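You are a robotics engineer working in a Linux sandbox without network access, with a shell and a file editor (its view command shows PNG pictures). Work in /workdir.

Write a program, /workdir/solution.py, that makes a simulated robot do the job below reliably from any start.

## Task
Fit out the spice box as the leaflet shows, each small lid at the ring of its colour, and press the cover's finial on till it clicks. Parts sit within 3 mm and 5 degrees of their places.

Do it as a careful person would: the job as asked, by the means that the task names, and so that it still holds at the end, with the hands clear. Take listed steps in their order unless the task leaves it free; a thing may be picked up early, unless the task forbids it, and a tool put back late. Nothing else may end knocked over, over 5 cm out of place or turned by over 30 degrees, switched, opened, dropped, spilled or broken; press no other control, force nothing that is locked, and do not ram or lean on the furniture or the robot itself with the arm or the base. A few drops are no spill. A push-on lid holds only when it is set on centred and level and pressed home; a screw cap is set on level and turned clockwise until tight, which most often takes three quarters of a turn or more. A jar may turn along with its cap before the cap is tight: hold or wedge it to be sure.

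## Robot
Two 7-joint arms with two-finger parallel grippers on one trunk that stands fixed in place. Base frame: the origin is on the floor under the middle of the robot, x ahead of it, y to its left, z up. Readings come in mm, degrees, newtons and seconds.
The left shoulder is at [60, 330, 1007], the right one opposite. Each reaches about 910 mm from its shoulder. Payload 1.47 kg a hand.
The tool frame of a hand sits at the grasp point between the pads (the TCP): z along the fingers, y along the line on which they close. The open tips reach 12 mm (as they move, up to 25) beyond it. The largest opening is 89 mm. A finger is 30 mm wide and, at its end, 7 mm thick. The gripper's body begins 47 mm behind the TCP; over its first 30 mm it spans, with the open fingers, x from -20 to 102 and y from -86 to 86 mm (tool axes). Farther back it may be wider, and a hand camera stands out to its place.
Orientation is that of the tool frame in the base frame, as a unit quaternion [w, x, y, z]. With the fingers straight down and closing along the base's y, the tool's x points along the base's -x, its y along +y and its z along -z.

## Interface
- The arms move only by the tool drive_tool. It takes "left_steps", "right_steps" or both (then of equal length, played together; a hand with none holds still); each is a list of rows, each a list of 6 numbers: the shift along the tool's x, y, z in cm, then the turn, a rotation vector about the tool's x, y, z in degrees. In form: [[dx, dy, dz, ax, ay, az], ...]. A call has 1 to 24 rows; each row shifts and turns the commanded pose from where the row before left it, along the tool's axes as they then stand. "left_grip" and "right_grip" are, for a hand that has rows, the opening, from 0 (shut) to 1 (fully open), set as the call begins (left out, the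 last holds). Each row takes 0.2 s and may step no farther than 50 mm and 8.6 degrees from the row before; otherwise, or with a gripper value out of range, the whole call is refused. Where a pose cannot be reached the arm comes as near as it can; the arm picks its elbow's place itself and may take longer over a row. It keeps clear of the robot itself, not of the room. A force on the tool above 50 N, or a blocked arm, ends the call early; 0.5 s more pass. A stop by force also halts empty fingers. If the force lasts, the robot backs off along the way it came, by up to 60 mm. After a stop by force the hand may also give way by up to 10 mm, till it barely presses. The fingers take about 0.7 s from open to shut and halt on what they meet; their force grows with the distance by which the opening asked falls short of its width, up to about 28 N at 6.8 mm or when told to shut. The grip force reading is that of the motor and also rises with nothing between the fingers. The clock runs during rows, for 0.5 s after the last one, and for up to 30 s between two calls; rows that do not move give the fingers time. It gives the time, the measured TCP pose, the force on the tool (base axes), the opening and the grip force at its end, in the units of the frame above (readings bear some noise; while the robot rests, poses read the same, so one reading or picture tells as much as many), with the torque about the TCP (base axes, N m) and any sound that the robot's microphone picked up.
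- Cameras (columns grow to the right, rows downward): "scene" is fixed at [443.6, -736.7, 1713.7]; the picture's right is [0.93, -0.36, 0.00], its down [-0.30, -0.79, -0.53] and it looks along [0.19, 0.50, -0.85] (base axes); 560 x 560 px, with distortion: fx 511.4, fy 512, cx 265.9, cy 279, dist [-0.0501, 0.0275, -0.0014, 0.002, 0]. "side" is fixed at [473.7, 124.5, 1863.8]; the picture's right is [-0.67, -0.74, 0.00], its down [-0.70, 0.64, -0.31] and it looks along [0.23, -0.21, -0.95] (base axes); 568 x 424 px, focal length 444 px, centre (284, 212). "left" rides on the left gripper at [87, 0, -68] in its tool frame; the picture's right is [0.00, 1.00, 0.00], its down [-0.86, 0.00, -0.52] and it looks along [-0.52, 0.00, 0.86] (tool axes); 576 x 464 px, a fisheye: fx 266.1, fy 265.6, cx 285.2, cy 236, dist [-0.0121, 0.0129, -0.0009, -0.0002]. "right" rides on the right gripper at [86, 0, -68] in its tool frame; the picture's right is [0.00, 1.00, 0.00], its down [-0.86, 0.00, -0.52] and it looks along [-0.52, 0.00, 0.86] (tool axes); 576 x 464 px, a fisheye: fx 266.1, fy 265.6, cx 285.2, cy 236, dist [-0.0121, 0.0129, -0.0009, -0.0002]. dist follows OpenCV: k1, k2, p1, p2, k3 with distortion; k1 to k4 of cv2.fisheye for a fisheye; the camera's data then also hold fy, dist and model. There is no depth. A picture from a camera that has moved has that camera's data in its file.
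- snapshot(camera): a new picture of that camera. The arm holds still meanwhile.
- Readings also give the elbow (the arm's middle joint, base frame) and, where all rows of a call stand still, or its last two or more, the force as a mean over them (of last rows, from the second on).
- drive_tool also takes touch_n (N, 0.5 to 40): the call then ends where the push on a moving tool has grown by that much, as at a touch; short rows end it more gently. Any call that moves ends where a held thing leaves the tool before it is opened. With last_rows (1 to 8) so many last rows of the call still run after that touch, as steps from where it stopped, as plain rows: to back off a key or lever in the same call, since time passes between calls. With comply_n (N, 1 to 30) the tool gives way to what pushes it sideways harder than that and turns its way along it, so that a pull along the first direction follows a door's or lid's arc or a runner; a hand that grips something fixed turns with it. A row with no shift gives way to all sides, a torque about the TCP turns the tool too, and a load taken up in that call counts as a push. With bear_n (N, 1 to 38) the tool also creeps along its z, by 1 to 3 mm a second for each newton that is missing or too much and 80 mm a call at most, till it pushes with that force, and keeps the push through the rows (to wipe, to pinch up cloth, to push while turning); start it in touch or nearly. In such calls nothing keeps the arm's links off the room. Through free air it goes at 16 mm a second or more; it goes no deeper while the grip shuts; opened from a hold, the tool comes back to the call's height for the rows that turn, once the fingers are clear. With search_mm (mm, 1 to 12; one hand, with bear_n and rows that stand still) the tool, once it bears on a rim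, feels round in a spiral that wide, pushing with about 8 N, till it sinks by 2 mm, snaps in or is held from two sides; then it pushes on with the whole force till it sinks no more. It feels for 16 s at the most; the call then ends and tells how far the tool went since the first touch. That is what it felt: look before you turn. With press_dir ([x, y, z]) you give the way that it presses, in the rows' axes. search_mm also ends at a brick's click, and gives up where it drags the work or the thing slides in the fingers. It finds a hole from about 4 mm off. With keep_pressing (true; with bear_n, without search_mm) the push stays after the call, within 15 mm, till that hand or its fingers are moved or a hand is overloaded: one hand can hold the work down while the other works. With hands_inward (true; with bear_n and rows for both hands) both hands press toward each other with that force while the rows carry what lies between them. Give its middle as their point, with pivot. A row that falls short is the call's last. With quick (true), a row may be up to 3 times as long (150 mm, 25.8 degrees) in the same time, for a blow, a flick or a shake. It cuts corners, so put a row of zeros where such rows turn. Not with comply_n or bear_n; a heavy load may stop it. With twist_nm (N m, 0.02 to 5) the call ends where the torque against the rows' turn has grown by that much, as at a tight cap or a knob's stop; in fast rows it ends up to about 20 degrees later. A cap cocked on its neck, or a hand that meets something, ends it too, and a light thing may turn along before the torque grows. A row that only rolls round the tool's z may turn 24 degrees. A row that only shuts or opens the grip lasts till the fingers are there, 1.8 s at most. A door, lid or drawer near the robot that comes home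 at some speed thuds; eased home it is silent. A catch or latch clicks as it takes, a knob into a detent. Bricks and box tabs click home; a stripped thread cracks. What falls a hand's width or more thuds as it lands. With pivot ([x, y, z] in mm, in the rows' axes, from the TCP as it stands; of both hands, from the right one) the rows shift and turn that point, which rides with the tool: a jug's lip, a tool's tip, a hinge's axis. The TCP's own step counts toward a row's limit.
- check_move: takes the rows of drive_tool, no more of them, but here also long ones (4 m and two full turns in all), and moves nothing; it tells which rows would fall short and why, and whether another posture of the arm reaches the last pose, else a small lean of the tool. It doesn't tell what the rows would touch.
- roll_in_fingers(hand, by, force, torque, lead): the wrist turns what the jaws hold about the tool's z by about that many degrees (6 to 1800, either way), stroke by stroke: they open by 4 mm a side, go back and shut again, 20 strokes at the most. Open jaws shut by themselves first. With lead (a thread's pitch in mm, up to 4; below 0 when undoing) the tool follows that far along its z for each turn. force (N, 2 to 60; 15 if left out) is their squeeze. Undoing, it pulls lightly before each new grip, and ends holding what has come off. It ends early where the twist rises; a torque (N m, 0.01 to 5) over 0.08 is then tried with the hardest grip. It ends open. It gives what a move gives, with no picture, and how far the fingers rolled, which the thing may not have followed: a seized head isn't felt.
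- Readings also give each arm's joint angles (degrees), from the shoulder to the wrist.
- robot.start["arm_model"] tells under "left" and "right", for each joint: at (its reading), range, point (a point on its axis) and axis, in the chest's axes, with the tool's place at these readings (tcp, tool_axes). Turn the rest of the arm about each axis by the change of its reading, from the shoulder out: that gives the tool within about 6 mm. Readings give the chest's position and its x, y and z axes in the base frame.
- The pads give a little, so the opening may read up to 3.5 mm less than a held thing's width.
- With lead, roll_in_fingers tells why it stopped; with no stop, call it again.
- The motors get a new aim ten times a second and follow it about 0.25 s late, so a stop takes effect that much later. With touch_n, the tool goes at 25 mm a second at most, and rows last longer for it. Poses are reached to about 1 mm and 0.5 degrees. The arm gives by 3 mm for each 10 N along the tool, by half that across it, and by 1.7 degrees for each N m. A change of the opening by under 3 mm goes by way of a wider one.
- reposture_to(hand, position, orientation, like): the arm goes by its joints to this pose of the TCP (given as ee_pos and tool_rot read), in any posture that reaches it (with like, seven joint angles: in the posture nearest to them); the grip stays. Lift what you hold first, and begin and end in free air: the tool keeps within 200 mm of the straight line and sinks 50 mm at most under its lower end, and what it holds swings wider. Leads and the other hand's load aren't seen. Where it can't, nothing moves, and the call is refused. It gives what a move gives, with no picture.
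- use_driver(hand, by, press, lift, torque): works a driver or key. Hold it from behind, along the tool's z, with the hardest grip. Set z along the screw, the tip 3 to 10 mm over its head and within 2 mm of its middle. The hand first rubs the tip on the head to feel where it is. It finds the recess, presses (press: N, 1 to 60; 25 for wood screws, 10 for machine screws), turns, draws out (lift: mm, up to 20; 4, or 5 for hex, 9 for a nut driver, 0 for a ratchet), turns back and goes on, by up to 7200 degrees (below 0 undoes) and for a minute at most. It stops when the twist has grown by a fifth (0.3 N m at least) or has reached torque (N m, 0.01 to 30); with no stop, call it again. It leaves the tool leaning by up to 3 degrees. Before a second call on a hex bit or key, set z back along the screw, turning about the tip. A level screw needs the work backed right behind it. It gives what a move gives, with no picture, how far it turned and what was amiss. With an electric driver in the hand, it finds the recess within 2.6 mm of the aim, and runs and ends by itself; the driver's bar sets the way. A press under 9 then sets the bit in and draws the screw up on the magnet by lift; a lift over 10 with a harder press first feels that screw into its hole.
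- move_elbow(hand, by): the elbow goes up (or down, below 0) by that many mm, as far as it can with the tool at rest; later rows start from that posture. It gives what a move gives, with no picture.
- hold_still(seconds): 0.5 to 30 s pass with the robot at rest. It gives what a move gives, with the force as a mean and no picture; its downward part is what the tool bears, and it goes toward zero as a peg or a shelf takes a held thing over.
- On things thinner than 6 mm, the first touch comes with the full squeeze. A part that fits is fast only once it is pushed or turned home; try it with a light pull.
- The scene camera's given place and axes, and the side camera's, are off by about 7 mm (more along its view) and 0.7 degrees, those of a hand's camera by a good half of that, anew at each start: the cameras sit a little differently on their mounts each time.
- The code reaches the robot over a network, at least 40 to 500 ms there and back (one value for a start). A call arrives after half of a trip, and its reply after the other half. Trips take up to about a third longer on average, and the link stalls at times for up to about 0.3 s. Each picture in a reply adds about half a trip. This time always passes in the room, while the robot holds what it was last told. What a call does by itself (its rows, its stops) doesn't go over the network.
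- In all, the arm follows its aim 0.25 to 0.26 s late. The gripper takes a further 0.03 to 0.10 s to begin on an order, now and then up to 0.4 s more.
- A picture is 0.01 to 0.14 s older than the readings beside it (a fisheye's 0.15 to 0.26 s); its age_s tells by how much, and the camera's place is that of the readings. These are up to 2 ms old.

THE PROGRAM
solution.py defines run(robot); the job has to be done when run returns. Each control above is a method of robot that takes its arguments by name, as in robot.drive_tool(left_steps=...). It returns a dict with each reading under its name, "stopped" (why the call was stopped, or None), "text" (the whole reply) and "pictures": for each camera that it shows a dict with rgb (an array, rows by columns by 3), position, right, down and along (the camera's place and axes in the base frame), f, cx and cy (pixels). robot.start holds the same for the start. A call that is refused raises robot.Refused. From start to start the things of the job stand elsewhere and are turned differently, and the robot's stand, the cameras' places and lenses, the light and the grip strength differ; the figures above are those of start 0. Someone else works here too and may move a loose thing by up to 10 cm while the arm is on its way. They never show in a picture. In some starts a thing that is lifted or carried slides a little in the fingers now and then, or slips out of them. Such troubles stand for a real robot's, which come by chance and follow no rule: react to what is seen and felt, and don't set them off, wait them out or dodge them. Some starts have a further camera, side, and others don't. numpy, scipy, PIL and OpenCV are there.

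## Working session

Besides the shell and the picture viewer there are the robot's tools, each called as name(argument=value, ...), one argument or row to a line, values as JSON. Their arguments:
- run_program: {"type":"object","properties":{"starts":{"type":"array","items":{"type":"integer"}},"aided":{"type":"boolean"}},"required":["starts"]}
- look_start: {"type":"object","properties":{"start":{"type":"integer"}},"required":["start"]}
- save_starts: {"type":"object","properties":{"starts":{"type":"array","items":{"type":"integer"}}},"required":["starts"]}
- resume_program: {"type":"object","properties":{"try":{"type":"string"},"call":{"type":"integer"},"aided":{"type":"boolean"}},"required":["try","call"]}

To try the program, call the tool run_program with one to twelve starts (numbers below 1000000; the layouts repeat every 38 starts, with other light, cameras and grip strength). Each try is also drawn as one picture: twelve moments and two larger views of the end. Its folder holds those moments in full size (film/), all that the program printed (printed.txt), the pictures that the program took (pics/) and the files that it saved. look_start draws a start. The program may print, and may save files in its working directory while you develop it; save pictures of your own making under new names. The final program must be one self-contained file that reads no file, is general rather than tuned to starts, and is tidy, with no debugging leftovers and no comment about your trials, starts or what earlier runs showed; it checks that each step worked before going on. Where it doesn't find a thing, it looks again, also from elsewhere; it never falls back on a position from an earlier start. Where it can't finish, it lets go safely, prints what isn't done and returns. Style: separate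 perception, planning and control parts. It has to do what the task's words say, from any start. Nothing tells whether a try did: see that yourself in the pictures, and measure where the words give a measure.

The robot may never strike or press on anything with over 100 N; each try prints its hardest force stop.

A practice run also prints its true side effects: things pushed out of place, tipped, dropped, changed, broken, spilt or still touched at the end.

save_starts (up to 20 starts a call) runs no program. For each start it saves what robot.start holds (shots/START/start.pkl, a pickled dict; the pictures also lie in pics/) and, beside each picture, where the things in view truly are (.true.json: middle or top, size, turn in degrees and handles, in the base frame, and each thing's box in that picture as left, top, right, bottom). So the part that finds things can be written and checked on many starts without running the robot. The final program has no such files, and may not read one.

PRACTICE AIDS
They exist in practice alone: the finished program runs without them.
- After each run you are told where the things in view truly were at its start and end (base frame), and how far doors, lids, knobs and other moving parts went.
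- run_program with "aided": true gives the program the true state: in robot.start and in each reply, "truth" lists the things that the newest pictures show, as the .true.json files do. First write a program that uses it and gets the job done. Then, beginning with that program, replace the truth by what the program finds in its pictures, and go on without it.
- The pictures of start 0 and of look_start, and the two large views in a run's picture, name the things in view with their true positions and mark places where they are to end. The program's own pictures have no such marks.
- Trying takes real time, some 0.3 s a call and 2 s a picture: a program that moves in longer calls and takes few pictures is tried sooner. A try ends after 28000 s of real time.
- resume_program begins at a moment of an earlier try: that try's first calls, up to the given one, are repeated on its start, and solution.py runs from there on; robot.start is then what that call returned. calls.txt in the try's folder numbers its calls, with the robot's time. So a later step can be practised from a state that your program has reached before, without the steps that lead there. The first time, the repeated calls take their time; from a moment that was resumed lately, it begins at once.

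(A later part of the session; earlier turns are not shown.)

```bash
cd /workdir && cat src/e_job.py
```

```text
# ======================================================================================
# The job
# ======================================================================================

PARKING = {"left": Pose(np.array([430.0, 520.0, 1020.0]), hand_axes(20, 35)),
           "right": Pose(np.array([470.0, -480.0, 1020.0]), hand_axes(-15, 35))}
# Height, way back, way aside, swing and tilt of the views that a camera is calibrated by.
CALIBRATION_VIEWS = ((200, 30, 0, 0, 30), (200, 50, -70, 40, 35), (200, 70, 70, 15, 48),
                     (260, 110, 0, 0, 42), (200, 70, -70, -15, 48), (200, 50, 70, -40, 35))
# Way back, way aside, swing and tilt of the views from round a place.
ROUND_VIEWS = ((10, 0, 0, 35), (50, -95, 0, 38), (50, 95, 0, 38), (125, 0, 0, 44))
SURVEY_STOPS = (250, 100, -50, -200, -380, -560)
SEARCH_HALF = 120.0                                    # half the width of a block that is searched for fallen parts
SEARCH_PLACES = [np.array([x, y, 0.0]) for x in (640, 850) for y in (-580, -370, -160, 50, 260)]
NUDGES = ((0, 0), (0, 0), (1.2, 0), (-1.2, 0), (0, 1.2), (0, -1.2))
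TRIES = 6

# A part in the fingers, its underside's middle in the tool frame, and the hand's lean.
Hold = namedtuple("Hold", "part offset tilt")


class Job:
    def __init__(self, robot):
        readings = dict(robot.start)
        self.left, self.right = (Arm(robot, side, readings) for side in ("left", "right"))
        self.scene = Scene()
        self.level = self.scene.level
        self.hold = None
        self.put_back = None                           # puts down what the fingers hold
        self.stocked = None                            # the kind of part whose places are up to date
        self.lost = None                               # where a part last got out of hand
        self.failed = []                               # the pinches that missed a fallen part

    # ---- getting about and looking

    def make_room(self, arm):
        other = self.left if arm is self.right else self.right
        if apart(other.pose.place, PARKING[other.side].place) > 30:
            self.park(other)

    def travel(self, arm, goal, opening=None, height=112.0):
        self.make_room(arm)
        arm.travel(goal, self.scene.bench + height + COVER.seat * self.scene.covered, opening)

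    def park(self, arm):
        arm.travel(PARKING[arm.side], self.scene.bench + 180, FULL_OPENING)

    def look_from(self, arm, eye, swing=0.0, tilt=35.0):
        self.travel(arm, viewing_pose(arm.shoulder, arm.mount.place, eye, swing, tilt), FULL_OPENING)
        return arm.look()

    def look_at(self, arm, place, height=200.0, back=40.0, aside=0.0, swing=0.0, tilt=35.0):
        ahead = azimuth_of(place - arm.shoulder) + swing
        eye = self.level(place, height) - back * heading(ahead) + aside * heading(ahead + 90)
        return self.look_from(arm, eye, swing, tilt)

    def look_round(self, place, height):
        """Views of a place from several sides, with the fingers above that height."""
        arm = self.left if place[1] > 60 else self.right
        return [self.look_at(arm, place, height + 135, *stance) for stance in ROUND_VIEWS]

    def get_ready(self):
        for arm in (self.left, self.right):
            arm.reaches(Pose(PARKING[arm.side].place, arm.pose.axes))
            arm.turn_over(PARKING[arm.side])

    def calibrate(self, arm, liner):
        """Corrects the arm's camera by views of the liner; returns where that truly is."""
        views = [self.look_at(arm, liner.middle, *stance) for stance in CALIBRATION_VIEWS]
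        correction, liner, miss = calibrate(views, [find_liner(view, liner.middle, 130) for view in views])
        trace("calibrated", arm.side, correction, liner, miss)  #dbg
        if miss > 1.2:
            raise Trouble("the views of the liner don't agree")
        arm.mount.correction = correction
        return liner

    def search_liner(self, arm, places):
        for place in places:
            view = self.look_at(arm, self.level(place, 0), 260, 50)
            liner = find_liner(view, self.level(place, LINER_HEIGHT + 8), 170)
            trace("liner", liner)  #dbg
            if liner.score > 0.55:
                return liner, view
        raise Trouble("the liner is not to be seen")

    def search_box(self):
        """The box's rim and the direction of its key."""
        arm = self.left
        for place in ((780, -150), (720, -270), (720, -20)):
            view = self.look_at(arm, self.level(place, 0), 260, 40)
            box = find_circle(view, self.level(place, BOX_HEIGHT), BOX_RIM, 160)
            trace("box", box)  #dbg
            for back, swing in ((45, -15), (15, 0), (60, 15)) if box.score > 0.3 else ():
                view = self.look_at(arm, box.middle, 200, back, 0, swing, 36)
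                box = find_circle(view, box.middle, BOX_RIM, 15)
                key = find_key(view, box.middle)
                trace("box", box, key)  #dbg
                if box.score > 0.4 and key is not None:
                    return box.middle, key
        raise Trouble("the box or its key is not to be seen")

    def follow_box(self, view, reaches=(8, 130)):
        """Brings the place of the box with the liner in it up to date."""
        scene = self.scene
        for reach in reaches:
            liner = follow_liner(view, scene.liner, scene.fitted, reach)
            if liner:
                scene.liner, scene.box = liner, self.level(liner.middle, BOX_HEIGHT)
                return
        raise Trouble("the box is not where it was")

    def inspect(self):
        """Brings what the holes hold up to date; returns the holes that can't be made out."""
        scene, unclear = self.scene, []
        self.follow_box(self.look_at(self.right, scene.box, 240, 20))
        views = self.look_round(scene.box, 95)
        for hole in range(8):
            content, merit, lead = hole_content(views, scene.liner, hole)
            if merit > 0 and lead > 0.05:
                scene.fitted[hole] = content
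            else:
                unclear.append(hole)
            scene.plain[hole] = merit > 0.08 and hole not in unclear
        return unclear

    def survey(self, rows=(560,)):
        """Finds the parts that stand on the bench; returns those that stand where none did before."""
        scene, before = self.scene, self.scene.parts
        views = [self.look_from(self.right, self.level((x, y), 265)) for x in rows for y in SURVEY_STOPS]
        scene.parts = find_parts(views, scene.bench, scene.box)
        return [part for part in scene.parts if all(apart(part.place, old.place) > 8 for old in before)]

    # ---- finding parts that have fallen, and standing them up

    def strays_in(self, kind, low, high, height):
        """The likeliest poses of a fallen part with its middle in a block; a cover is known by its boss."""
        scene = self.scene
        missed = [Obstacle(self.level(place, 200), 15.0) for place, _ in self.failed
                  if sum(apart(place, other) < 10 for other, _ in self.failed) > 2]
        views = self.look_round((low + high) / 2, height)
        return find_strays(views, BOSS if kind is COVER else kind, scene.missing_colours(), low, high, scene.taken() + missed)

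    def examine(self, kind, middle):
        """The pose of a part that seems to have its middle at this place, from close by; or None."""
        height = max(self.scene.top_near(middle), middle[2] - self.scene.bench + 30, 65)
        strays = self.strays_in(kind, self.level(middle - 15, 0), middle + 15, height)
        if not strays or strays[0].merit < 0.5:
            return None
        stray = strays[0]
        return stray._replace(kind=kind, middle=stray.middle - (kind.height - stray.kind.height) / 2 * stray.up)

    def search_stray(self, kind, places):
        for place in places:
            height = self.scene.top_near(place) + (75 if kind is COVER else 45)
            strays = self.strays_in(kind, self.level(place - SEARCH_HALF, 0), self.level(place + SEARCH_HALF, height - 15), height)
            for rough in strays[:3]:
                stray = self.examine(kind, rough.middle) if rough.merit > 0.35 else None
                if stray:
                    return stray
        return None

    def next_stray(self, kind):
        """Surveys the bench; returns a part of this kind that has to be stood up, if there is one."""
        scene = self.scene
        new = [part for part in self.survey() if part.kind is kind]
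        for part in new if self.lost is not None else ():
            scene.parts.remove(part)
            stray = self.examine(kind, part.place + (kind.height - 10 if kind is COVER else kind.height / 2) * UP)
            if stray and (lean_of(stray.pose) > 10 or stray.pose.place[2] > scene.bench + 4):
                return stray
            scene.parts.append(part)
        if not scene.is_short_of(kind):
            return None
        stray = self.search_stray(kind, [place for place in (self.lost, scene.box) if place is not None])
        if stray is None:
            self.survey((560, 720))
        return stray or self.search_stray(kind, SEARCH_PLACES if scene.is_short_of(kind) else ())

    def stand_up(self, stray):
        """Pinches a fallen part across its axis, turns it as near upright as the hand can and sets it on the bench."""
        scene, kind = self.scene, stray.kind
        obstacles = scene.obstacles() + [Obstacle(self.level(stray.middle, 0), np.inf)]
        failed = [pose for _, pose in self.failed]
        arm, pinch = min(((arm, stray_pinch(arm.shoulder, stray, obstacles, failed)) for arm in (self.right, self.left)),
                         key=lambda choice: choice[1].cost)
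        if pinch.pose is None:
            raise Trouble(f"the fallen {kind.name} is out of reach")
        spot = self.spot_for(kind, (630, stray.middle[1]), (arm,), room=15,
                             suits=lambda spot: setting_pose(arm.shoulder, stray, pinch, spot, obstacles[:-1]))
        setting, opening = setting_pose(arm.shoulder, stray, pinch, spot, obstacles[:-1]), pinch.width + 16
        trace("stand up", kind.name, stray.middle, lean_of(stray.pose), azimuth_of(stray.up), stray.merit, arm.side, "cost", pinch.cost, "w", pinch.width, "z", pinch.pose.axes[:, 2], "x", pinch.pose.axes[:, 0], "spot", spot, "z", setting.axes[:, 2], "x", setting.axes[:, 0], "left", lean_of(composed(setting, seen_from(pinch.pose, stray.pose))))  #dbg
        self.lost, self.put_back = stray.middle, None
        self.failed.append((stray.middle, pinch.pose))
        self.make_room(arm)
        arm.swing_to(withdrawn(pinch.pose, 50), max(stray.middle[2], scene.bench + scene.top_near(stray.middle)) + 70, opening)
        arm.lower(pinch.pose, 4)
        if not arm.pinch(pinch.width):
            arm.release(opening)
            arm.reaches(withdrawn(arm.pose, 40), pace=10)
            raise Trouble(f"the fingers missed the fallen {kind.name}")
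        self.failed.pop()
        top = max(height_over(stray.middle, spot, 100 + kind.radius, obstacles), stray.middle[2] - depth_below(kind, stray.up))
        arm.move(raised(arm.pose, 25), pace=8)
        arm.travel(raised(setting, 25), top + 15 + max(hang(arm.pose, setting), 35 + kind.height))
        arm.lower(raised(setting, -15), 3)
        arm.release(opening + 4)
        arm.move(withdrawn(arm.pose, 40), pace=15)
        self.lost = spot
        arm.swing_to(viewing_pose(arm.shoulder, arm.mount.place, self.level(spot, 265)), scene.bench + 150)

    def take_stock(self, kind):
        """Brings the places of the parts up to date, and stands up those of a kind that have fallen."""
        if self.stocked is kind:
            return
        for _ in range(TRIES):
            if kind in CONTENTS:
                self.inspect()
            stray = self.next_stray(kind)
            if stray is None:
                break
            self.stand_up(stray)
        self.stocked, self.lost = kind, None

    def find(self, kind):
        """The loose part of a kind that is nearest to the box."""
        self.take_stock(kind)
        if not self.scene.loose(kind):
            raise Trouble(f"no loose {kind.name} is to be seen")
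        return min(self.scene.loose(kind), key=lambda part: apart(part.place, self.scene.box))

    # ---- handling a round part

    def pick(self, arm, part, goal):
        """Looks at the part from close by and pinches it so that the hand also reaches the goal with it."""
        kind, scene = part.kind, self.scene
        tilt = best_tilt(arm.shoulder, kind, [place + kind.pinch * UP for place in (part.place, goal)])
        if tilt is None:
            raise Trouble(f"the {kind.name} or its place is out of reach")
        pose = best_pinch(arm.shoulder, part.place + kind.pinch * UP, tilt, kind.width, kind.opening, scene.obstacles(part))
        over = max(kind.height + 25, 53) - kind.pinch
        self.travel(arm, backed(raised(pose, over), 40), kind.opening)
        found = find_circle(arm.look(), part.place + kind.mark_height * UP, kind.mark, 15)
        trace("pick", kind.name, found, found.middle - part.place, tilt, azimuth_of(pose.axes[:, 2]))  #dbg
        scene.parts.remove(part)
        self.lost = part.place
        if found.score < 0.45:
            raise Trouble(f"the {kind.name} is not where it was")
        place = at_height(found.middle, part.place[2])
        pose = Pose(pose.place + place - part.place, pose.axes)
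        arm.move(raised(pose, kind.height - kind.pinch + 8))
        if arm.lower(pose, 4) > 3.5 or not arm.pinch(kind.width):
            arm.release(kind.opening)
            raise Trouble(f"the fingers missed the {kind.name}")
        self.hold = Hold(part, seen_from(arm.pose, Pose(place, np.eye(3))).place * (1, 0, 1), tilt)
        self.put_back = lambda: self.set_down(arm, self.spot_for(kind, place, (arm,)))

    def pose_for(self, arm, seat, obstacles):
        """The tool's pose with the underside of the held part at the seat."""
        kind, offset, tilt = self.hold.part.kind, self.hold.offset, self.hold.tilt
        axes = best_pinch(arm.shoulder, seat + kind.pinch * UP, tilt, kind.width, kind.width + 6, obstacles).axes
        return Pose(seat - axes @ offset, axes)

    def carry(self, arm, goal):
        """Goes to the pose, with the held part a little above all that is in its way."""
        kind, offset = self.hold.part.kind, self.hold.offset
        ends = [pose.place + pose.axes @ offset for pose in (arm.pose, goal)]
        top = max(height_over(*ends, kind.radius + 25, self.scene.obstacles()), self.scene.bench) + 12
        arm.travel(goal, top - (goal.axes @ offset)[2])

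    def set_down(self, arm, spot):
        part = self.hold.part
        pose = self.pose_for(arm, spot, self.scene.obstacles())
        self.carry(arm, raised(pose, 14))
        arm.lower(raised(pose, -4), 3)
        part.place = self.level(arm.pose.place + arm.pose.axes @ self.hold.offset, 0)
        arm.release(part.kind.opening)
        self.scene.parts.append(part)

    def spot_for(self, kind, near, arms, without=None, room=0, suits=lambda spot: True):
        """A free place on the bench that these arms reach with ease."""
        def usable(spot):
            tilts = (best_tilt(arm.shoulder, kind, [spot + kind.pinch * UP]) for arm in arms)
            return spot[0] > BENCH_EDGE + 25 + kind.radius + room and all(tilt in (38, 42) for tilt in tilts) and suits(spot)

        spot = free_spot(self.level(near, 0), kind.radius + room, self.scene.obstacles(without), usable)
        if spot is None:
            raise Trouble(f"there is no room to put the {kind.name} down")
        return spot

    def bring_near(self, part):
        """The left arm sets a part that only it reaches where the right arm reaches it too."""
        if not best_tilt(self.right.shoulder, part.kind, [part.place + part.kind.pinch * UP]):
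            spot = self.spot_for(part.kind, part.place, (self.left, self.right), part)
            self.pick(self.left, part, spot)
            self.set_down(self.left, spot)

    def insert(self, pose, lead, beyond, slack):
        """Lowers the held part into its seat; where it lands on an edge, tries a little aside."""
        arm = self.right
        arm.move(Pose(at_height(pose.place, arm.pose.place[2]), pose.axes), raised(pose, lead + 4), pace=CARRYING)
        for nudge in NUDGES:
            goal = Pose(pose.place + at_height(nudge, 0), pose.axes)
            arm.steady(raised(goal, lead + 4))
            gap = arm.lower(raised(goal, -beyond), 5) - beyond
            trace("gap", gap, arm.pose.place - pose.place)  #dbg
            if gap < slack:
                return gap
        raise Trouble(f"the {self.hold.part.kind.name} does not go home")

    def fit_at_hole(self, part, hole):
        arm, scene, kind = self.right, self.scene, part.kind
        drop = 4.0 if kind is CUP else 0.0              # the fingers stop short of the cups around
        self.bring_near(part)
        self.pick(arm, part, self.level(scene.liner.hole(hole), kind.seat + drop))
        pose = self.pose_for(arm, self.level(scene.liner.hole(hole), kind.seat + drop), scene.obstacles(hole)[:-1])
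        over = kind.height + 12 - drop
        self.carry(arm, backed(raised(pose, over), 55))
        view, before = arm.look(), scene.liner
        self.follow_box(view)
        if apart(scene.liner.hole(hole), before.hole(hole)) > 8:
            raise Trouble("the box has been moved")
        target = circle_at_hole(view, scene.liner, hole, scene.fitted[hole], 2.0)
        trace("fit", kind.name, hole, azimuth_of(pose.axes[:, 2]), scene.liner, "target", target.score, target.middle - scene.liner.hole(hole))  #dbg
        pose = Pose(self.level(target.middle, kind.seat + drop) - pose.axes @ self.hold.offset, pose.axes)
        if kind is CUP:
            self.insert(pose, kind.lead - drop, 0.0, 6.0)
        else:
            self.insert(pose, kind.lead, 4.0, 2.5)
        arm.release(kind.width + 7)
        self.lost = scene.liner.hole(hole)
        arm.move(raised(arm.pose, over + 20), backed(raised(pose, over + 20), 45), rest=2, opening=kind.width + 7)
        content, merit, lead = hole_content([arm.look()], scene.liner, hole)
        if content is kind and merit > 0.15 and lead > 0.1:
            scene.fitted[hole] = kind
        else:
            self.inspect()
        if scene.fitted[hole] is not kind:
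            raise Trouble(f"the {kind.name} at the {COLOURS[hole]} ring is not seated")
        self.lost = None

    # ---- trying again

    def make_safe(self, trouble):
        """Puts down what a hand still holds and lifts the hands clear."""
        self.stocked = None
        if isinstance(trouble, Slipped):
            self.lost = trouble.place
        for arm in (self.left, self.right):
            try:
                if arm.load:
                    put_back, self.put_back = self.put_back, None
                    (put_back or (lambda: arm.let_go(self.scene.bench)))()
            except Trouble as more:
                self.make_safe(more)
            arm.reaches(Pose(at_height(arm.pose.place, max(arm.pose.place[2], self.scene.bench + 160)), arm.pose.axes))

    def persist(self, step, *arguments):
        for tries_left in reversed(range(TRIES)):
            try:
                return step(*arguments)
            except Trouble as trouble:
                trace("TROUBLE", step.__name__, trouble, getattr(trouble, "place", ""), self.left.readings["clock"])  #dbg
                self.make_safe(trouble)
                if not tries_left:
                    raise

    # ---- the steps of the leaflet

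    def fit_liner(self):
        self.persist(self.get_ready)
        home = self.persist(self.measure_bench)
        self.persist(self.seat_liner, home)
        self.persist(self.measure_box)

    def measure_bench(self):
        liner, _ = self.search_liner(self.left, LINER_PLACES)
        liner = self.calibrate(self.left, liner)
        self.scene.bench = liner.middle[2] - LINER_HEIGHT
        return liner.pose

    def measure_box(self):
        scene = self.scene
        liner, _ = self.search_liner(self.right, [scene.box] + LINER_PLACES[::-1])
        scene.liner = self.calibrate(self.right, liner)
        scene.bench = scene.liner.middle[2] - LINER_TOP
        scene.box = self.level(scene.liner.middle, BOX_HEIGHT)

    def locate_liner(self, near):
        """The liner's full pose, wherever it lies."""
        liner, view = self.search_liner(self.left, [near] + LINER_PLACES)
        rough = liner_pose(view, liner.pose) or liner.pose
        for back, aside in ((50, 0), (30, 50), (30, -50)):
            pose = liner_pose(self.look_at(self.left, rough.place, rough.place[2] - self.scene.bench + 180, back, aside), rough)
            if pose and lean_of(pose) < 2.5 and pose.place[2] < self.scene.bench + LINER_HEIGHT + 2.5:
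                return Pose(self.level(pose.place, LINER_HEIGHT), turned(azimuth_of(pose.axes[:, 0]) * UP))
            if pose:
                return pose
        raise Trouble("the liner is not where it was")

    def liner_is_seated(self, lying):
        box = find_circle(self.left.look(), self.level(lying.place, BOX_HEIGHT), BOX_RIM, 3)
        trace("liner seated?", box.score, box.middle - lying.place, lying.place[2] - self.scene.bench, lean_of(lying))  #dbg
        return box.score > 0.4 and lying.place[2] < self.scene.bench + LINER_TOP + 3.5 and lean_of(lying) < 2.5

    def seat_liner(self, home):
        arm, scene = self.left, self.scene
        if scene.box is not None:
            lying = self.locate_liner(arm.pose.place)
            if apart(lying.place, scene.box) < 15 and self.liner_is_seated(lying):
                return
            if lying.place[2] > scene.bench + LINER_HEIGHT or apart(lying.place, scene.box) < BOX_RADIUS + LINER_RADIUS:
                self.put_liner_down(self.lift_liner(lying, home, home), home)
        scene.box, key = self.search_box()
        seat = Pose(self.level(scene.box, LINER_TOP), turned(key * UP))
        lying = self.locate_liner(home.place)
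        pinch = self.lift_liner(lying, seat, lying)
        arm.travel(raised(composed(seat, pinch), 46), arm.pose.place[2] - 2)
        held = liner_pose(arm.look(), raised(seat, 46))
        pinch = seen_from(held, arm.pose) if held else pinch
        if not held or not self.insert_liner(seat, pinch):
            raise Trouble("the liner does not go into the box")
        arm.release(SPAN_OPENING)
        if not self.liner_is_seated(self.locate_liner(scene.box)):
            raise Trouble("the liner is not seated")

    def lift_liner(self, lying, goal, refuge):
        """Lifts the liner by a pinch that reaches the goal; in case of trouble it is put down at the refuge."""
        arm = self.left
        pinch = liner_pinch(arm.shoulder, lying, goal)
        if pinch is None:
            raise Trouble("the liner or the box is out of reach")
        pose = composed(lying, pinch)
        self.travel(arm, composed(lying, raised(pinch, 22)), SPAN_OPENING, 90)
        if arm.lower(pose, 4) > 3.5 or not arm.pinch(SPAN):
            arm.release(SPAN_OPENING)
            raise Trouble("the fingers missed the liner")
        self.put_back = lambda: self.put_liner_down(pinch, refuge)
        arm.move(raised(arm.pose, 50), pace=10)
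        return pinch

    def insert_liner(self, seat, pinch):
        arm = self.left
        for (x, y), turn in zip(NUDGES, (0, 0, 1.2, -1.2, -1.2, 1.2)):
            pose = composed(Pose(seat.place + (x, y, 0), turned(turn * UP) @ seat.axes), pinch)
            arm.move(raised(pose, 32), pace=10)
            arm.steady(raised(pose, 32))
            gap = arm.lower(raised(pose, -2), 4, 3) - 2
            held = liner_pose(arm.look(), raised(seat, gap))
            trace("liner gap", gap, held and (held.place - seat.place, turn_between(seat.axes, held.axes)))  #dbg
            if gap < 8:
                return True
            pinch = seen_from(held, arm.pose) if held else pinch
            arm.move(raised(arm.pose, 32 - gap), pace=10)
        return False

    def put_liner_down(self, pinch, place):
        arm = self.left
        pose = composed(place, pinch)
        arm.travel(raised(pose, 20), pose.place[2] + 50)
        arm.lower(raised(pose, -3), 4)
        arm.release(SPAN_OPENING)

    def fill_holes(self, kind):
        for _ in range(2 * len(COLOURS)):
            if not self.scene.lacking(kind):
                return
            self.persist(self.fit_next)
        raise Trouble(f"the {kind.name}s don't stay in their places")

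    def fit_next(self):
        """Fits a cup, or once all cups are in, a lid; the far holes come first."""
        scene = self.scene
        self.take_stock(CUP if scene.lacking(CUP) else LID)
        if scene.lacking(CUP):
            parts = dict.fromkeys(scene.lacking(CUP), self.find(CUP))
        else:
            parts = scene.lids_at_hand()
        if parts:
            hole = max(parts, key=lambda hole: apart(scene.liner.hole(hole), self.right.shoulder))
            self.fit_at_hole(parts[hole], hole)
        elif scene.lacking(LID) and self.stocked is LID:
            raise Trouble(f"the {COLOURS[scene.lacking(LID)[0]]} lid is not to be seen")

    def seat_cover(self):
        arm, scene = self.right, self.scene
        self.take_stock(COVER)
        for hole in self.inspect():
            scene.fitted[hole] = CUP
        if scene.lacking(LID):
            self.fill_holes(LID)
            raise Trouble("a lid was out of its place")
        view = self.look_at(arm, scene.box, 230, 10)
        self.follow_box(view)
        rim = find_circle(view, scene.box, BOX_RIM, 3)
        trace("rim", rim, scene.liner)  #dbg
        seat = self.level((rim.middle + scene.box) / 2, COVER.seat)
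        self.pick(arm, self.find(COVER), seat)
        pose = self.pose_for(arm, seat, [])
        self.carry(arm, raised(pose, LID.seat + LID.height + 12 - COVER.seat))
        self.insert(pose, COVER.lead + 4, 4.0, 2.5)
        arm.release(COVER.opening)
        arm.move(raised(arm.pose, 50))
        self.lost = seat
        if apart(self.locate_boss(), seat) > 4:
            raise Trouble("the cover is not seated")
        scene.covered, self.lost = True, None

    def locate_boss(self):
        """The middle of the boss's top, from two views that agree only if the cover is right down on the box."""
        arm, scene = self.right, self.scene
        view, height = self.look_at(arm, scene.box, 250, 10), COVER.seat + COVER.mark_height
        boss = find_circle(view, self.level(scene.box, height), COVER.mark, 10)
        if boss.score < 0.45:
            rim = find_circle(view, self.level(scene.box, COVER.seat + 10), (BOX_RADIUS,), 130)
            boss = find_circle(self.look_at(arm, rim.middle, 250, 10), self.level(rim.middle, height), COVER.mark, 15)
        again = find_circle(self.look_at(arm, boss.middle, 240, 100, 0, 0, 42), boss.middle, COVER.mark, 5)
        trace("boss", boss, again.score, again.middle - boss.middle, boss.middle - scene.box)  #dbg
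        if min(boss.score, again.score) < 0.45 or apart(boss.middle, again.middle) > 1.8:
            raise Trouble("the cover is not seated")
        return boss.middle

    def press_finial(self):
        arm, scene = self.right, self.scene
        scene.box = self.level(self.locate_boss(), BOX_HEIGHT)
        finial, seat = self.find(FINIAL), self.level(scene.box, FINIAL.seat)
        self.bring_near(finial)
        self.pick(arm, finial, seat)
        pose = self.pose_for(arm, seat, [])
        self.carry(arm, backed(raised(pose, 22), 50))
        boss = find_circle(arm.look(), seat, COVER.mark, 8)
        trace("boss", boss)  #dbg
        if boss.score < 0.45:
            raise Trouble("the cover's pin is not where it was")
        pose = Pose(boss.middle - pose.axes @ self.hold.offset, pose.axes)
        arm.move(raised(pose, 22), raised(pose, 13), pace=CARRYING)
        arm.heard, start, weight = "", 13.0, arm.weigh()
        for nudge, force in zip(NUDGES, (12, 16, 16, 16, 16, 20)):
            goal = Pose(pose.place + at_height(nudge, 0), pose.axes)
            arm.steady(raised(goal, start))
            lifts_cover = start < 13 and arm.weigh() > weight + 1.8
            gap = arm.lower(raised(goal, -14), force, 3) - 14
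            trace("finial gap", gap, arm.heard, weight, lifts_cover)  #dbg
            if lifts_cover or "snap" in arm.heard or "click" in arm.heard:
                arm.release(FINIAL.opening)
                self.look_at(arm, seat, 270, 10)  #dbg
                self.look_at(arm, seat, 220, 160, 0, 0, 65)  #dbg
                return
            start = max(gap, 0.0) + 4.0
        raise Trouble("the finial does not click")


def run(robot):
    job = Job(robot)
    steps = {"liner": job.fit_liner, "cups": lambda: job.fill_holes(CUP), "lids": lambda: job.fill_holes(LID),
             "cover": lambda: job.persist(job.seat_cover), "finial": lambda: job.persist(job.press_finial)}
    try:
        for name in list(steps):
            steps[name]()
            del steps[name]
    except Trouble as trouble:
        print(f"Not done: {', '.join(steps)}; {trouble}.")
    for arm in (job.right, job.left):
        with contextlib.suppress(Trouble):
            job.park(arm)
```

```bash
cd /workdir && cat src/b_strays.py src/d_control.py
```

```text
# ---- parts that have fallen, and may lie any way up

KNOB, COLOUR_WEIGHT = 6.0, 0.25                       # how far above a part's middle its colour is read; what that counts
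# The stages of a fit: the blur in pixels, the size of the steps, the poses kept and the steps tried.
FIT_STAGES = ((1.8, 1.8, 1200, 12), (1.2, 1.2, 400, 25), (0.8, 0.7, 150, 40), (0.5, 0.4, 80, 50))


class Stray(namedtuple("Stray", "kind middle up merit")):
    """A part in any pose: its middle and the direction of its axis."""

    @property
    def pose(self):
        """The frame at the middle of its underside, with z along its axis."""
        first = unit(np.cross(self.up, (0.01, 1.0, 0.02)))
        return Pose(self.middle - self.kind.height / 2 * self.up,
                    np.column_stack([first, np.cross(self.up, first), self.up]))


def directions(count):
    """Unit vectors spread evenly over a sphere, from the top down."""
    height = 1 - (2 * np.arange(count) + 1) / count
    return heading(np.arange(count) * 137.5) * np.sqrt(1 - height ** 2)[:, None] + height[:, None] * UP


def outline(profile, elevation, count=64):
    """Points on the edges that a turned part shows, with the edges' directions; x is toward the eye."""
    profile, eye = np.array(profile, float), turned((0, -elevation, 0))[:, 0]
    slopes, edges = unit(np.diff(profile, axis=0)), []
    for k, (radius, height) in enumerate(profile[1:-1]):
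        spokes = heading(np.linspace(0, 360, int(6.3 * radius), endpoint=False))
        first, second = ((slope[1] * spokes - slope[0] * UP) @ eye > 0 for slope in slopes[k:k + 2])
        shown = (first != second) | (first & (slopes[k] @ slopes[k + 1] < 0.3))
        edges.append(np.hstack([radius * spokes + height * UP, np.cross(UP, spokes)])[shown])
    for start, end, slope in zip(profile, profile[1:], slopes):
        if abs(slope[0] * eye[2]) < abs(slope[1] * eye[0]):
            angle = np.degrees(np.arccos(slope[0] * eye[2] / (slope[1] * eye[0])))
            for spoke in heading(np.array([angle, -angle])):
                line = np.linspace(start, end, int(np.linalg.norm(end - start)) + 1) @ (spoke, UP)
                edges.append(np.hstack([line, np.tile(slope @ (spoke, UP), (len(line), 1))]))
    edges = np.vstack(edges)
    section = cv2.fillPoly(np.zeros((800, 800), np.uint8), [np.rint(4 * (profile + (0, 65))).astype(np.int32)], 1)
    rays = 4 * (edges[:, None, :3] + np.arange(1.0, 60.0, 0.5)[:, None] * eye + 65 * UP)
    hidden = cv2.erode(section, None)[rays[..., 2].astype(int), np.hypot(rays[..., 0], rays[..., 1]).astype(int)]
    edges = edges[~hidden.any(1)]
    length = np.cumsum(np.linalg.norm(np.cross(edges[:, 3:], eye), axis=1))
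    return edges[np.searchsorted(length, (np.arange(count) + 0.5) / count * length[-1])]


@functools.cache
def outlines(kind):
    return np.array([outline(PROFILES[kind], elevation) for elevation in range(-90, 91, 3)])


def edges_shown(kind, ups, eyes):
    """A part's outline, from its middle, and the outline's directions, for each axis and line of sight."""
    rise = (eyes * ups).sum(-1, keepdims=True)
    toward = unit(eyes - rise * ups + 1e-6)
    frames = np.stack([toward, np.cross(ups, toward), ups], 1)
    table = outlines(kind)[np.rint(np.degrees(np.arcsin(0.9999 * rise[:, 0])) / 3).astype(int) + 30]
    return (table[..., :3] - kind.height / 2 * UP) @ frames, table[..., 3:] @ frames


def likeness(image, kind, colours):
    """How much each pixel looks like the part's knob: brass, or painted in one of these colours."""
    if kind is LID:
        traits = paint_traits(cv2.GaussianBlur(image, (0, 0), 1.0))
        mismatch = np.min([np.linalg.norm(traits - paint_traits(PAINT[COLOURS[k]]), axis=-1) for k in colours], axis=0)
        return np.clip(1.5 - 4 * mismatch, 0, 1)
    return np.clip(4 * brassiness(image) - 1, 0, 1) * (kind is not CUP)


class Cues:
    """What a view shows of a part: its colour, and edges as complex numbers with twice their angle."""

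    def __init__(self, view, kind, colours, blur):
        down, right = np.gradient(cv2.GaussianBlur(view.image, (0, 0), 0.7), axis=(0, 1))
        edges = ((down - 1j * right) ** 2).sum(-1)
        edges *= view.clear / (cv2.dilate(np.abs(edges), None) + 3 * np.median(np.abs(edges)[view.clear > 0]))
        edges = gaussian_filter(edges, blur) * (1 + blur / 2)
        self.view, self.edges = view, (edges / np.maximum(np.abs(edges), 1.0)).astype(np.complex64)
        self.colour = gaussian_filter(likeness(view.image, kind, colours), 4.0) ** 2 * view.clear

    def pixels(self, points):
        return (self.view.project(points) @ (1, 1j)).astype(np.complex64)

    def index(self, pixels):
        return tuple(np.clip(np.rint(part).astype(int), 0, size - 1)
                     for part, size in zip((pixels.imag, pixels.real), self.edges.shape))


def agreement(edges, steps):
    """How well edges run along these steps in the picture (-1..1)."""
    return (edges.conj() * steps / (steps.conj() + 1e-9)).real


def rough_poses(cues, kind, low, high, step=3.0):
    """Rows of score, middle and axis: the poses within a block at which a part's outline shows best."""
    margin = int(np.hypot(kind.radius, kind.height / 2) / step) + 1
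    spans = (np.arange(first - margin * step, last + margin * step, step) for first, last in zip(low, high))
    grid = np.stack(np.meshgrid(*spans, indexing="ij"), -1)
    runs = directions(80)[:40]
    volumes, seen = np.zeros((len(runs) + 1, *grid.shape[:3]), np.float32), 0.0
    for cue in cues:
        pixels = cue.pixels(grid)
        index, steps = cue.index(pixels), np.gradient(pixels)
        edges = cue.edges[index]
        for volume, run in zip(volumes, runs.tolist()):
            volume += agreement(edges, run[0] * steps[0] + run[1] * steps[1] + run[2] * steps[2])
        volumes[-1] += cue.colour[index]
        seen += cue.view.clear[index]
    volumes /= np.maximum(seen, 0.6 * len(cues))
    middles = grid[margin:-margin, margin:-margin, margin:-margin]

    def shifted(volume, point):
        corner = margin + np.rint(point / step).astype(int)
        return volume[tuple(slice(first, first + size) for first, size in zip(corner, middles.shape))]

    ups, poses = directions(360), []
    eye = unit(np.mean([cue.view.place for cue in cues], axis=0) - (low + high) / 2)
    for up, points, along in zip(ups, *edges_shown(kind, ups, eye)):
        score = sum(shifted(volumes[k], point) for k, point in zip(np.abs(along @ runs.T).argmax(1), points))
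        score = score / len(points) + COLOUR_WEIGHT * shifted(volumes[-1], KNOB * up)
        peaks = np.nonzero((score == maximum_filter(score, 5)) & (score > 0.1))
        poses.append(np.column_stack([score[peaks], middles[peaks], np.tile(up, (len(peaks[0]), 1))]))
    return np.vstack(poses)


def pose_scores(cues, kind, middles, ups):
    """How well the views show a part at each of these poses."""
    total, seen = 0.0, 0.0
    for cue in cues:
        points, along = edges_shown(kind, ups, unit(cue.view.place - middles))
        pixels = cue.pixels(middles[:, None] + points)
        index = cue.index(pixels)
        total += agreement(cue.edges[index], cue.pixels(middles[:, None] + points + along) - pixels).mean(1)
        total += COLOUR_WEIGHT * cue.colour[cue.index(cue.pixels(middles + KNOB * ups))]
        seen += cue.view.clear[index].mean(1)
    return total / np.maximum(seen, 0.6 * len(cues))


def distinct(poses, count):
    """The best few of the scored poses that are not much alike."""
    poses, kept = poses[np.argsort(-poses[:, 0])], []
    while len(poses) and len(kept) < count:
        kept.append(poses[0].copy())
        poses = poses[np.linalg.norm((poses[:, 1:] - poses[0, 1:]) * (1, 1, 1, 20, 20, 20), axis=1) > 9]
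    return np.array(kept).reshape(-1, 7)


def blemish(view, face):
    """How far the disc with its middle at this place is from being plain steel; None if it is hidden."""
    colours, seen = view.sample(face + heading(np.arange(0, 360, 15.0))[:, None] * np.linspace(2, 17, 6)[None, :, None])
    if seen.mean() < 0.7:
        return None
    colours = colours[seen > 0] + 10.0
    usual = np.median(colours, axis=0)
    return np.abs(colours - usual).mean() / usual.mean() + max(np.ptp(usual) / usual.max() - 0.45, 0)


def face_merit(views, stray, colours):
    """What a part's faces add to the merit of a pose: a cup's bright rim; a lid's paint or its plain underside."""
    kind = stray.kind
    tops, bottoms = ([view for view in (view.within(stray._replace(up=up).pose) for view in views)
                      if unit(view.place - kind.mark_height * UP)[2] > 0.3] for up in (stray.up, -stray.up))
    merits = []
    if kind is CUP:
        merits += [min(0.5 * rim_line(view, CUP.height * UP) - 0.15, 0.2) for view in tops]
        merits += [0.08 - rim_line(view, CUP.height * UP) for view in bottoms]
    if kind is LID:
        paints = (paint_at(view, (LID.mark_height + 1) * UP, *LID_PAINT) for view in tops)
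        merits += [0.2 - paint_mismatch(paint)[colours].min() for paint in paints if paint is not None]
        blemishes = (blemish(view, LID.height * UP) for view in bottoms)
        merits += [0.25 - 2 * amount for amount in blemishes if amount is not None]
    return np.median(merits) if merits else 0.0


def sunk(kind, poses, floor):
    """How much deeper than a fit's error each of these poses reaches under the floor."""
    return np.maximum(floor - 2 + depth_below(kind, poses[:, 4:]) - poses[:, 3], 0)


def fit_poses(views, kind, colours, poses, floor, possible=lambda poses: poses):
    """Moves poses by small random steps for as long as the views agree better; returns the best."""
    random, spreads = np.random.default_rng(0), np.array([0, 1, 1, 1, 0.05, 0.05, 0.05])
    for blur, spread, count, rounds in FIT_STAGES:
        cues, poses = [Cues(view, kind, colours, blur) for view in views], distinct(possible(poses), count)
        poses[:, 0] = -np.inf
        for k in range(rounds):
            sizes = random.uniform(0.2, 1, (len(poses), 1)) * spread * min(k, 1)
            trials = poses + random.normal(size=poses.shape) * sizes * spreads
            trials[:, 4:] = unit(trials[:, 4:])
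            trials[:, 0] = pose_scores(cues, kind, trials[:, 1:4], trials[:, 4:]) - 0.1 * sunk(kind, trials, floor)
            poses = np.where(trials[:, :1] > poses[:, :1], trials, poses)
    return distinct(possible(poses), 50)


def find_strays(views, kind, colours, low, high, taken):
    """The likeliest poses of a fallen part, well apart, in a block on the bench but outside the taken places."""
    def possible(poses):
        mirrored = (kind is BOSS) & (poses[:, 6] < 0.7)          # the boss's image in the cover
        return poses[(gaps(poses[:, 1:4], taken) > 0) & (sunk(kind, poses, low[2]) < 3) & ~mirrored]

    poses = rough_poses([Cues(view, kind, colours, FIT_STAGES[0][0]) for view in views], kind, low + 10 * UP, high)
    strays = [Stray(kind, pose[1:4], pose[4:], pose[0]) for pose in fit_poses(views, kind, colours, poses, low[2], possible)]
    strays = sorted((stray._replace(merit=stray.merit + face_merit(views, stray, colours)) for stray in strays),
                    key=lambda stray: -stray.merit)
    trace("strays", kind.name, *[(round(s.merit, 2), s.middle.round(), round(lean_of(s.pose)), round(azimuth_of(s.up))) for s in strays[:4]])  #dbg
    return [stray for k, stray in enumerate(strays) if all(apart(stray.middle, other.middle) > 25 for other in strays[:k])]


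# ======================================================================================
# Control
# ======================================================================================

STILL = [0.0] * 6
ELBOW_UP = [0, -10, 0, 135, 0, 10, 0]
FAST, CARRYING = 45.0, 25.0                            # mm a row


class Trouble(Exception):
    """A step did not work; the message tells what is amiss."""


class Slipped(Trouble):
    """The part is no longer between the fingers."""

    def __init__(self, place):
        super().__init__("a part has slipped out of the fingers")
        self.place = place


class Arm:
    """One arm with its gripper and its camera. Both arms share the newest readings."""

    def __init__(self, robot, side, readings):
        self.robot, self.side, self.readings = robot, side, readings
        self.shoulder = np.array(readings["chest position"]) + SHOULDERS[side] @ np.array(readings["chest axes"])
        self.mount = Mount(readings["pictures"][side], self.pose)
        self.load = None                               # the width of what the fingers should hold
        self.heard = ""                                # the sounds during its moves

    @property
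    def pose(self):
        quaternion = np.roll(self.readings[f"{self.side}_tool_rot"], -1)
        return Pose(np.array(self.readings[f"{self.side}_ee_pos"], float), Rotation.from_quat(quaternion).as_matrix())

    @property
    def opening(self):
        return self.readings[f"{self.side}_opening"]

    @property
    def pace(self):
        return CARRYING if self.load else FAST

    def _call(self, control, **arguments):
        try:
            reply = control(**arguments)
        except self.robot.Refused as refusal:
            raise Trouble(f"the {self.side} arm refuses a move: {refusal}") from refusal
        self.readings.update(reply)
        self.heard += str(reply.get("heard") or "")
        if self.load and (self.opening < self.load - 5 or "left the tool" in (reply["stopped"] or "")):
            self.load = None
            raise Slipped(self.pose.place)

    def _drive(self, rows, **options):
        """Plays the rows; returns why they were stopped, or None."""
        for first in range(0, len(rows), 24):
            self._call(self.robot.drive_tool, **{f"{self.side}_steps": rows[first:first + 24]}, **options)
            if self.readings["stopped"]:
                return self.readings["stopped"]
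        return None

    def reaches(self, *way, pace=FAST, opening=None, rest=1, **options):
        """Goes straight through the poses; tells whether it got to the last."""
        if opening is not None:
            options[f"{self.side}_grip"] = opening / FULL_OPENING
        stopped = self._drive(rows_along(self.pose, way, pace) + [STILL] * rest, **options)
        return not stopped and np.linalg.norm(self.pose.place - way[-1].place) < 10

    def move(self, *way, **options):
        if not self.reaches(*way, **options):
            raise Trouble(f"the {self.side} arm can't get to {way[-1].place.round()}")

    def travel(self, goal, height, opening=None):
        """Goes to the pose by way of the height and comes to rest there; unwinds the wrist if need be."""
        arrived = self.reaches(*way_over(self.pose, goal, height), pace=self.pace, opening=opening, rest=2)
        if not arrived or (self.is_twisted and not self.load):
            self.swing_to(goal, height, opening)

    def swing_to(self, goal, height, opening=None):
        """Goes to the pose by way of the height, and takes a fresh posture well above that."""
        here, there = (Pose(at_height(end.place - 70 * heading(azimuth_of(end.place - self.shoulder)),
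                                      max(end.place[2], height + 90)), end.axes) for end in (self.pose, goal))
        self.reaches(Pose(at_height(self.pose.place, max(self.pose.place[2], height)), here.axes), here,
                     pace=self.pace, opening=opening)
        self.turn_over(there)
        self.move(*way_over(self.pose, goal, height), pace=self.pace, rest=2)

    def steady(self, goal):
        """Trims the pose by the readings; the joints' friction leaves it a little off."""
        for _ in range(4):
            miss = goal.place - self.pose.place
            if np.hypot(*miss[:2]) < 0.5 and abs(miss[2]) < 2.0:
                return
            share = 1.0 if np.linalg.norm(miss) > 2.0 else 0.5
            self.move(Pose(self.pose.place + share * miss, goal.axes), pace=10)
        if apart(goal.place, self.pose.place) > 2.5:
            raise Trouble(f"the {self.side} arm falls short of {goal.place.round()}")

    def lower(self, goal, force, pace=5.0):
        """Goes down till the pose or a touch; returns how far above the pose it ended."""
        if self.reaches(goal, pace=pace, touch_n=force) and self.pose.place[2] > goal.place[2] + 2:
            self.reaches(goal, pace=pace, touch_n=force)
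        return self.pose.place[2] - goal.place[2]

    def pinch(self, width):
        """Shuts the fingers; tells whether something about that wide is between them."""
        self._drive([STILL], **{f"{self.side}_grip": 0.0})
        self.load = self.opening if abs(self.opening - width) < 4.5 else None
        return self.load is not None

    def release(self, opening):
        self.load = None
        self._drive([STILL], **{f"{self.side}_grip": opening / FULL_OPENING})

    def let_go(self, bench):
        """Lowers what the fingers hold onto whatever is beneath, and opens them."""
        self.lower(Pose(at_height(self.pose.place, bench), self.pose.axes), 3)
        self.release(min(self.opening + 18, FULL_OPENING))

    def turn_over(self, pose):
        """Brings the hand to a pose in free air by way of the joints, with the elbow up."""
        quaternion = np.roll(Rotation.from_matrix(pose.axes).as_quat(), 1)
        self._call(self.robot.reposture_to, hand=self.side, position=pose.place.tolist(),
                   orientation=quaternion.tolist(), like=ELBOW_UP)

    def weigh(self):
        """The weight that the tool bears."""
        self._call(self.robot.hold_still, seconds=2.0)
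        return -self.readings[f"{self.side}_mean force"][2]

    @property
    def is_twisted(self):
        """Whether the forearm has rolled so far that the arm loses reach."""
        return abs(self.readings[f"{self.side}_joint angles"][4]) > 65

    def look(self):
        """A picture of the hand's camera, once the arm has settled."""
        self._call(self.robot.hold_still, seconds=0.9)
        picture = self.robot.snapshot(camera=self.side)["pictures"][self.side]
        return View(picture, self.mount, self.pose.place, self.opening)
```

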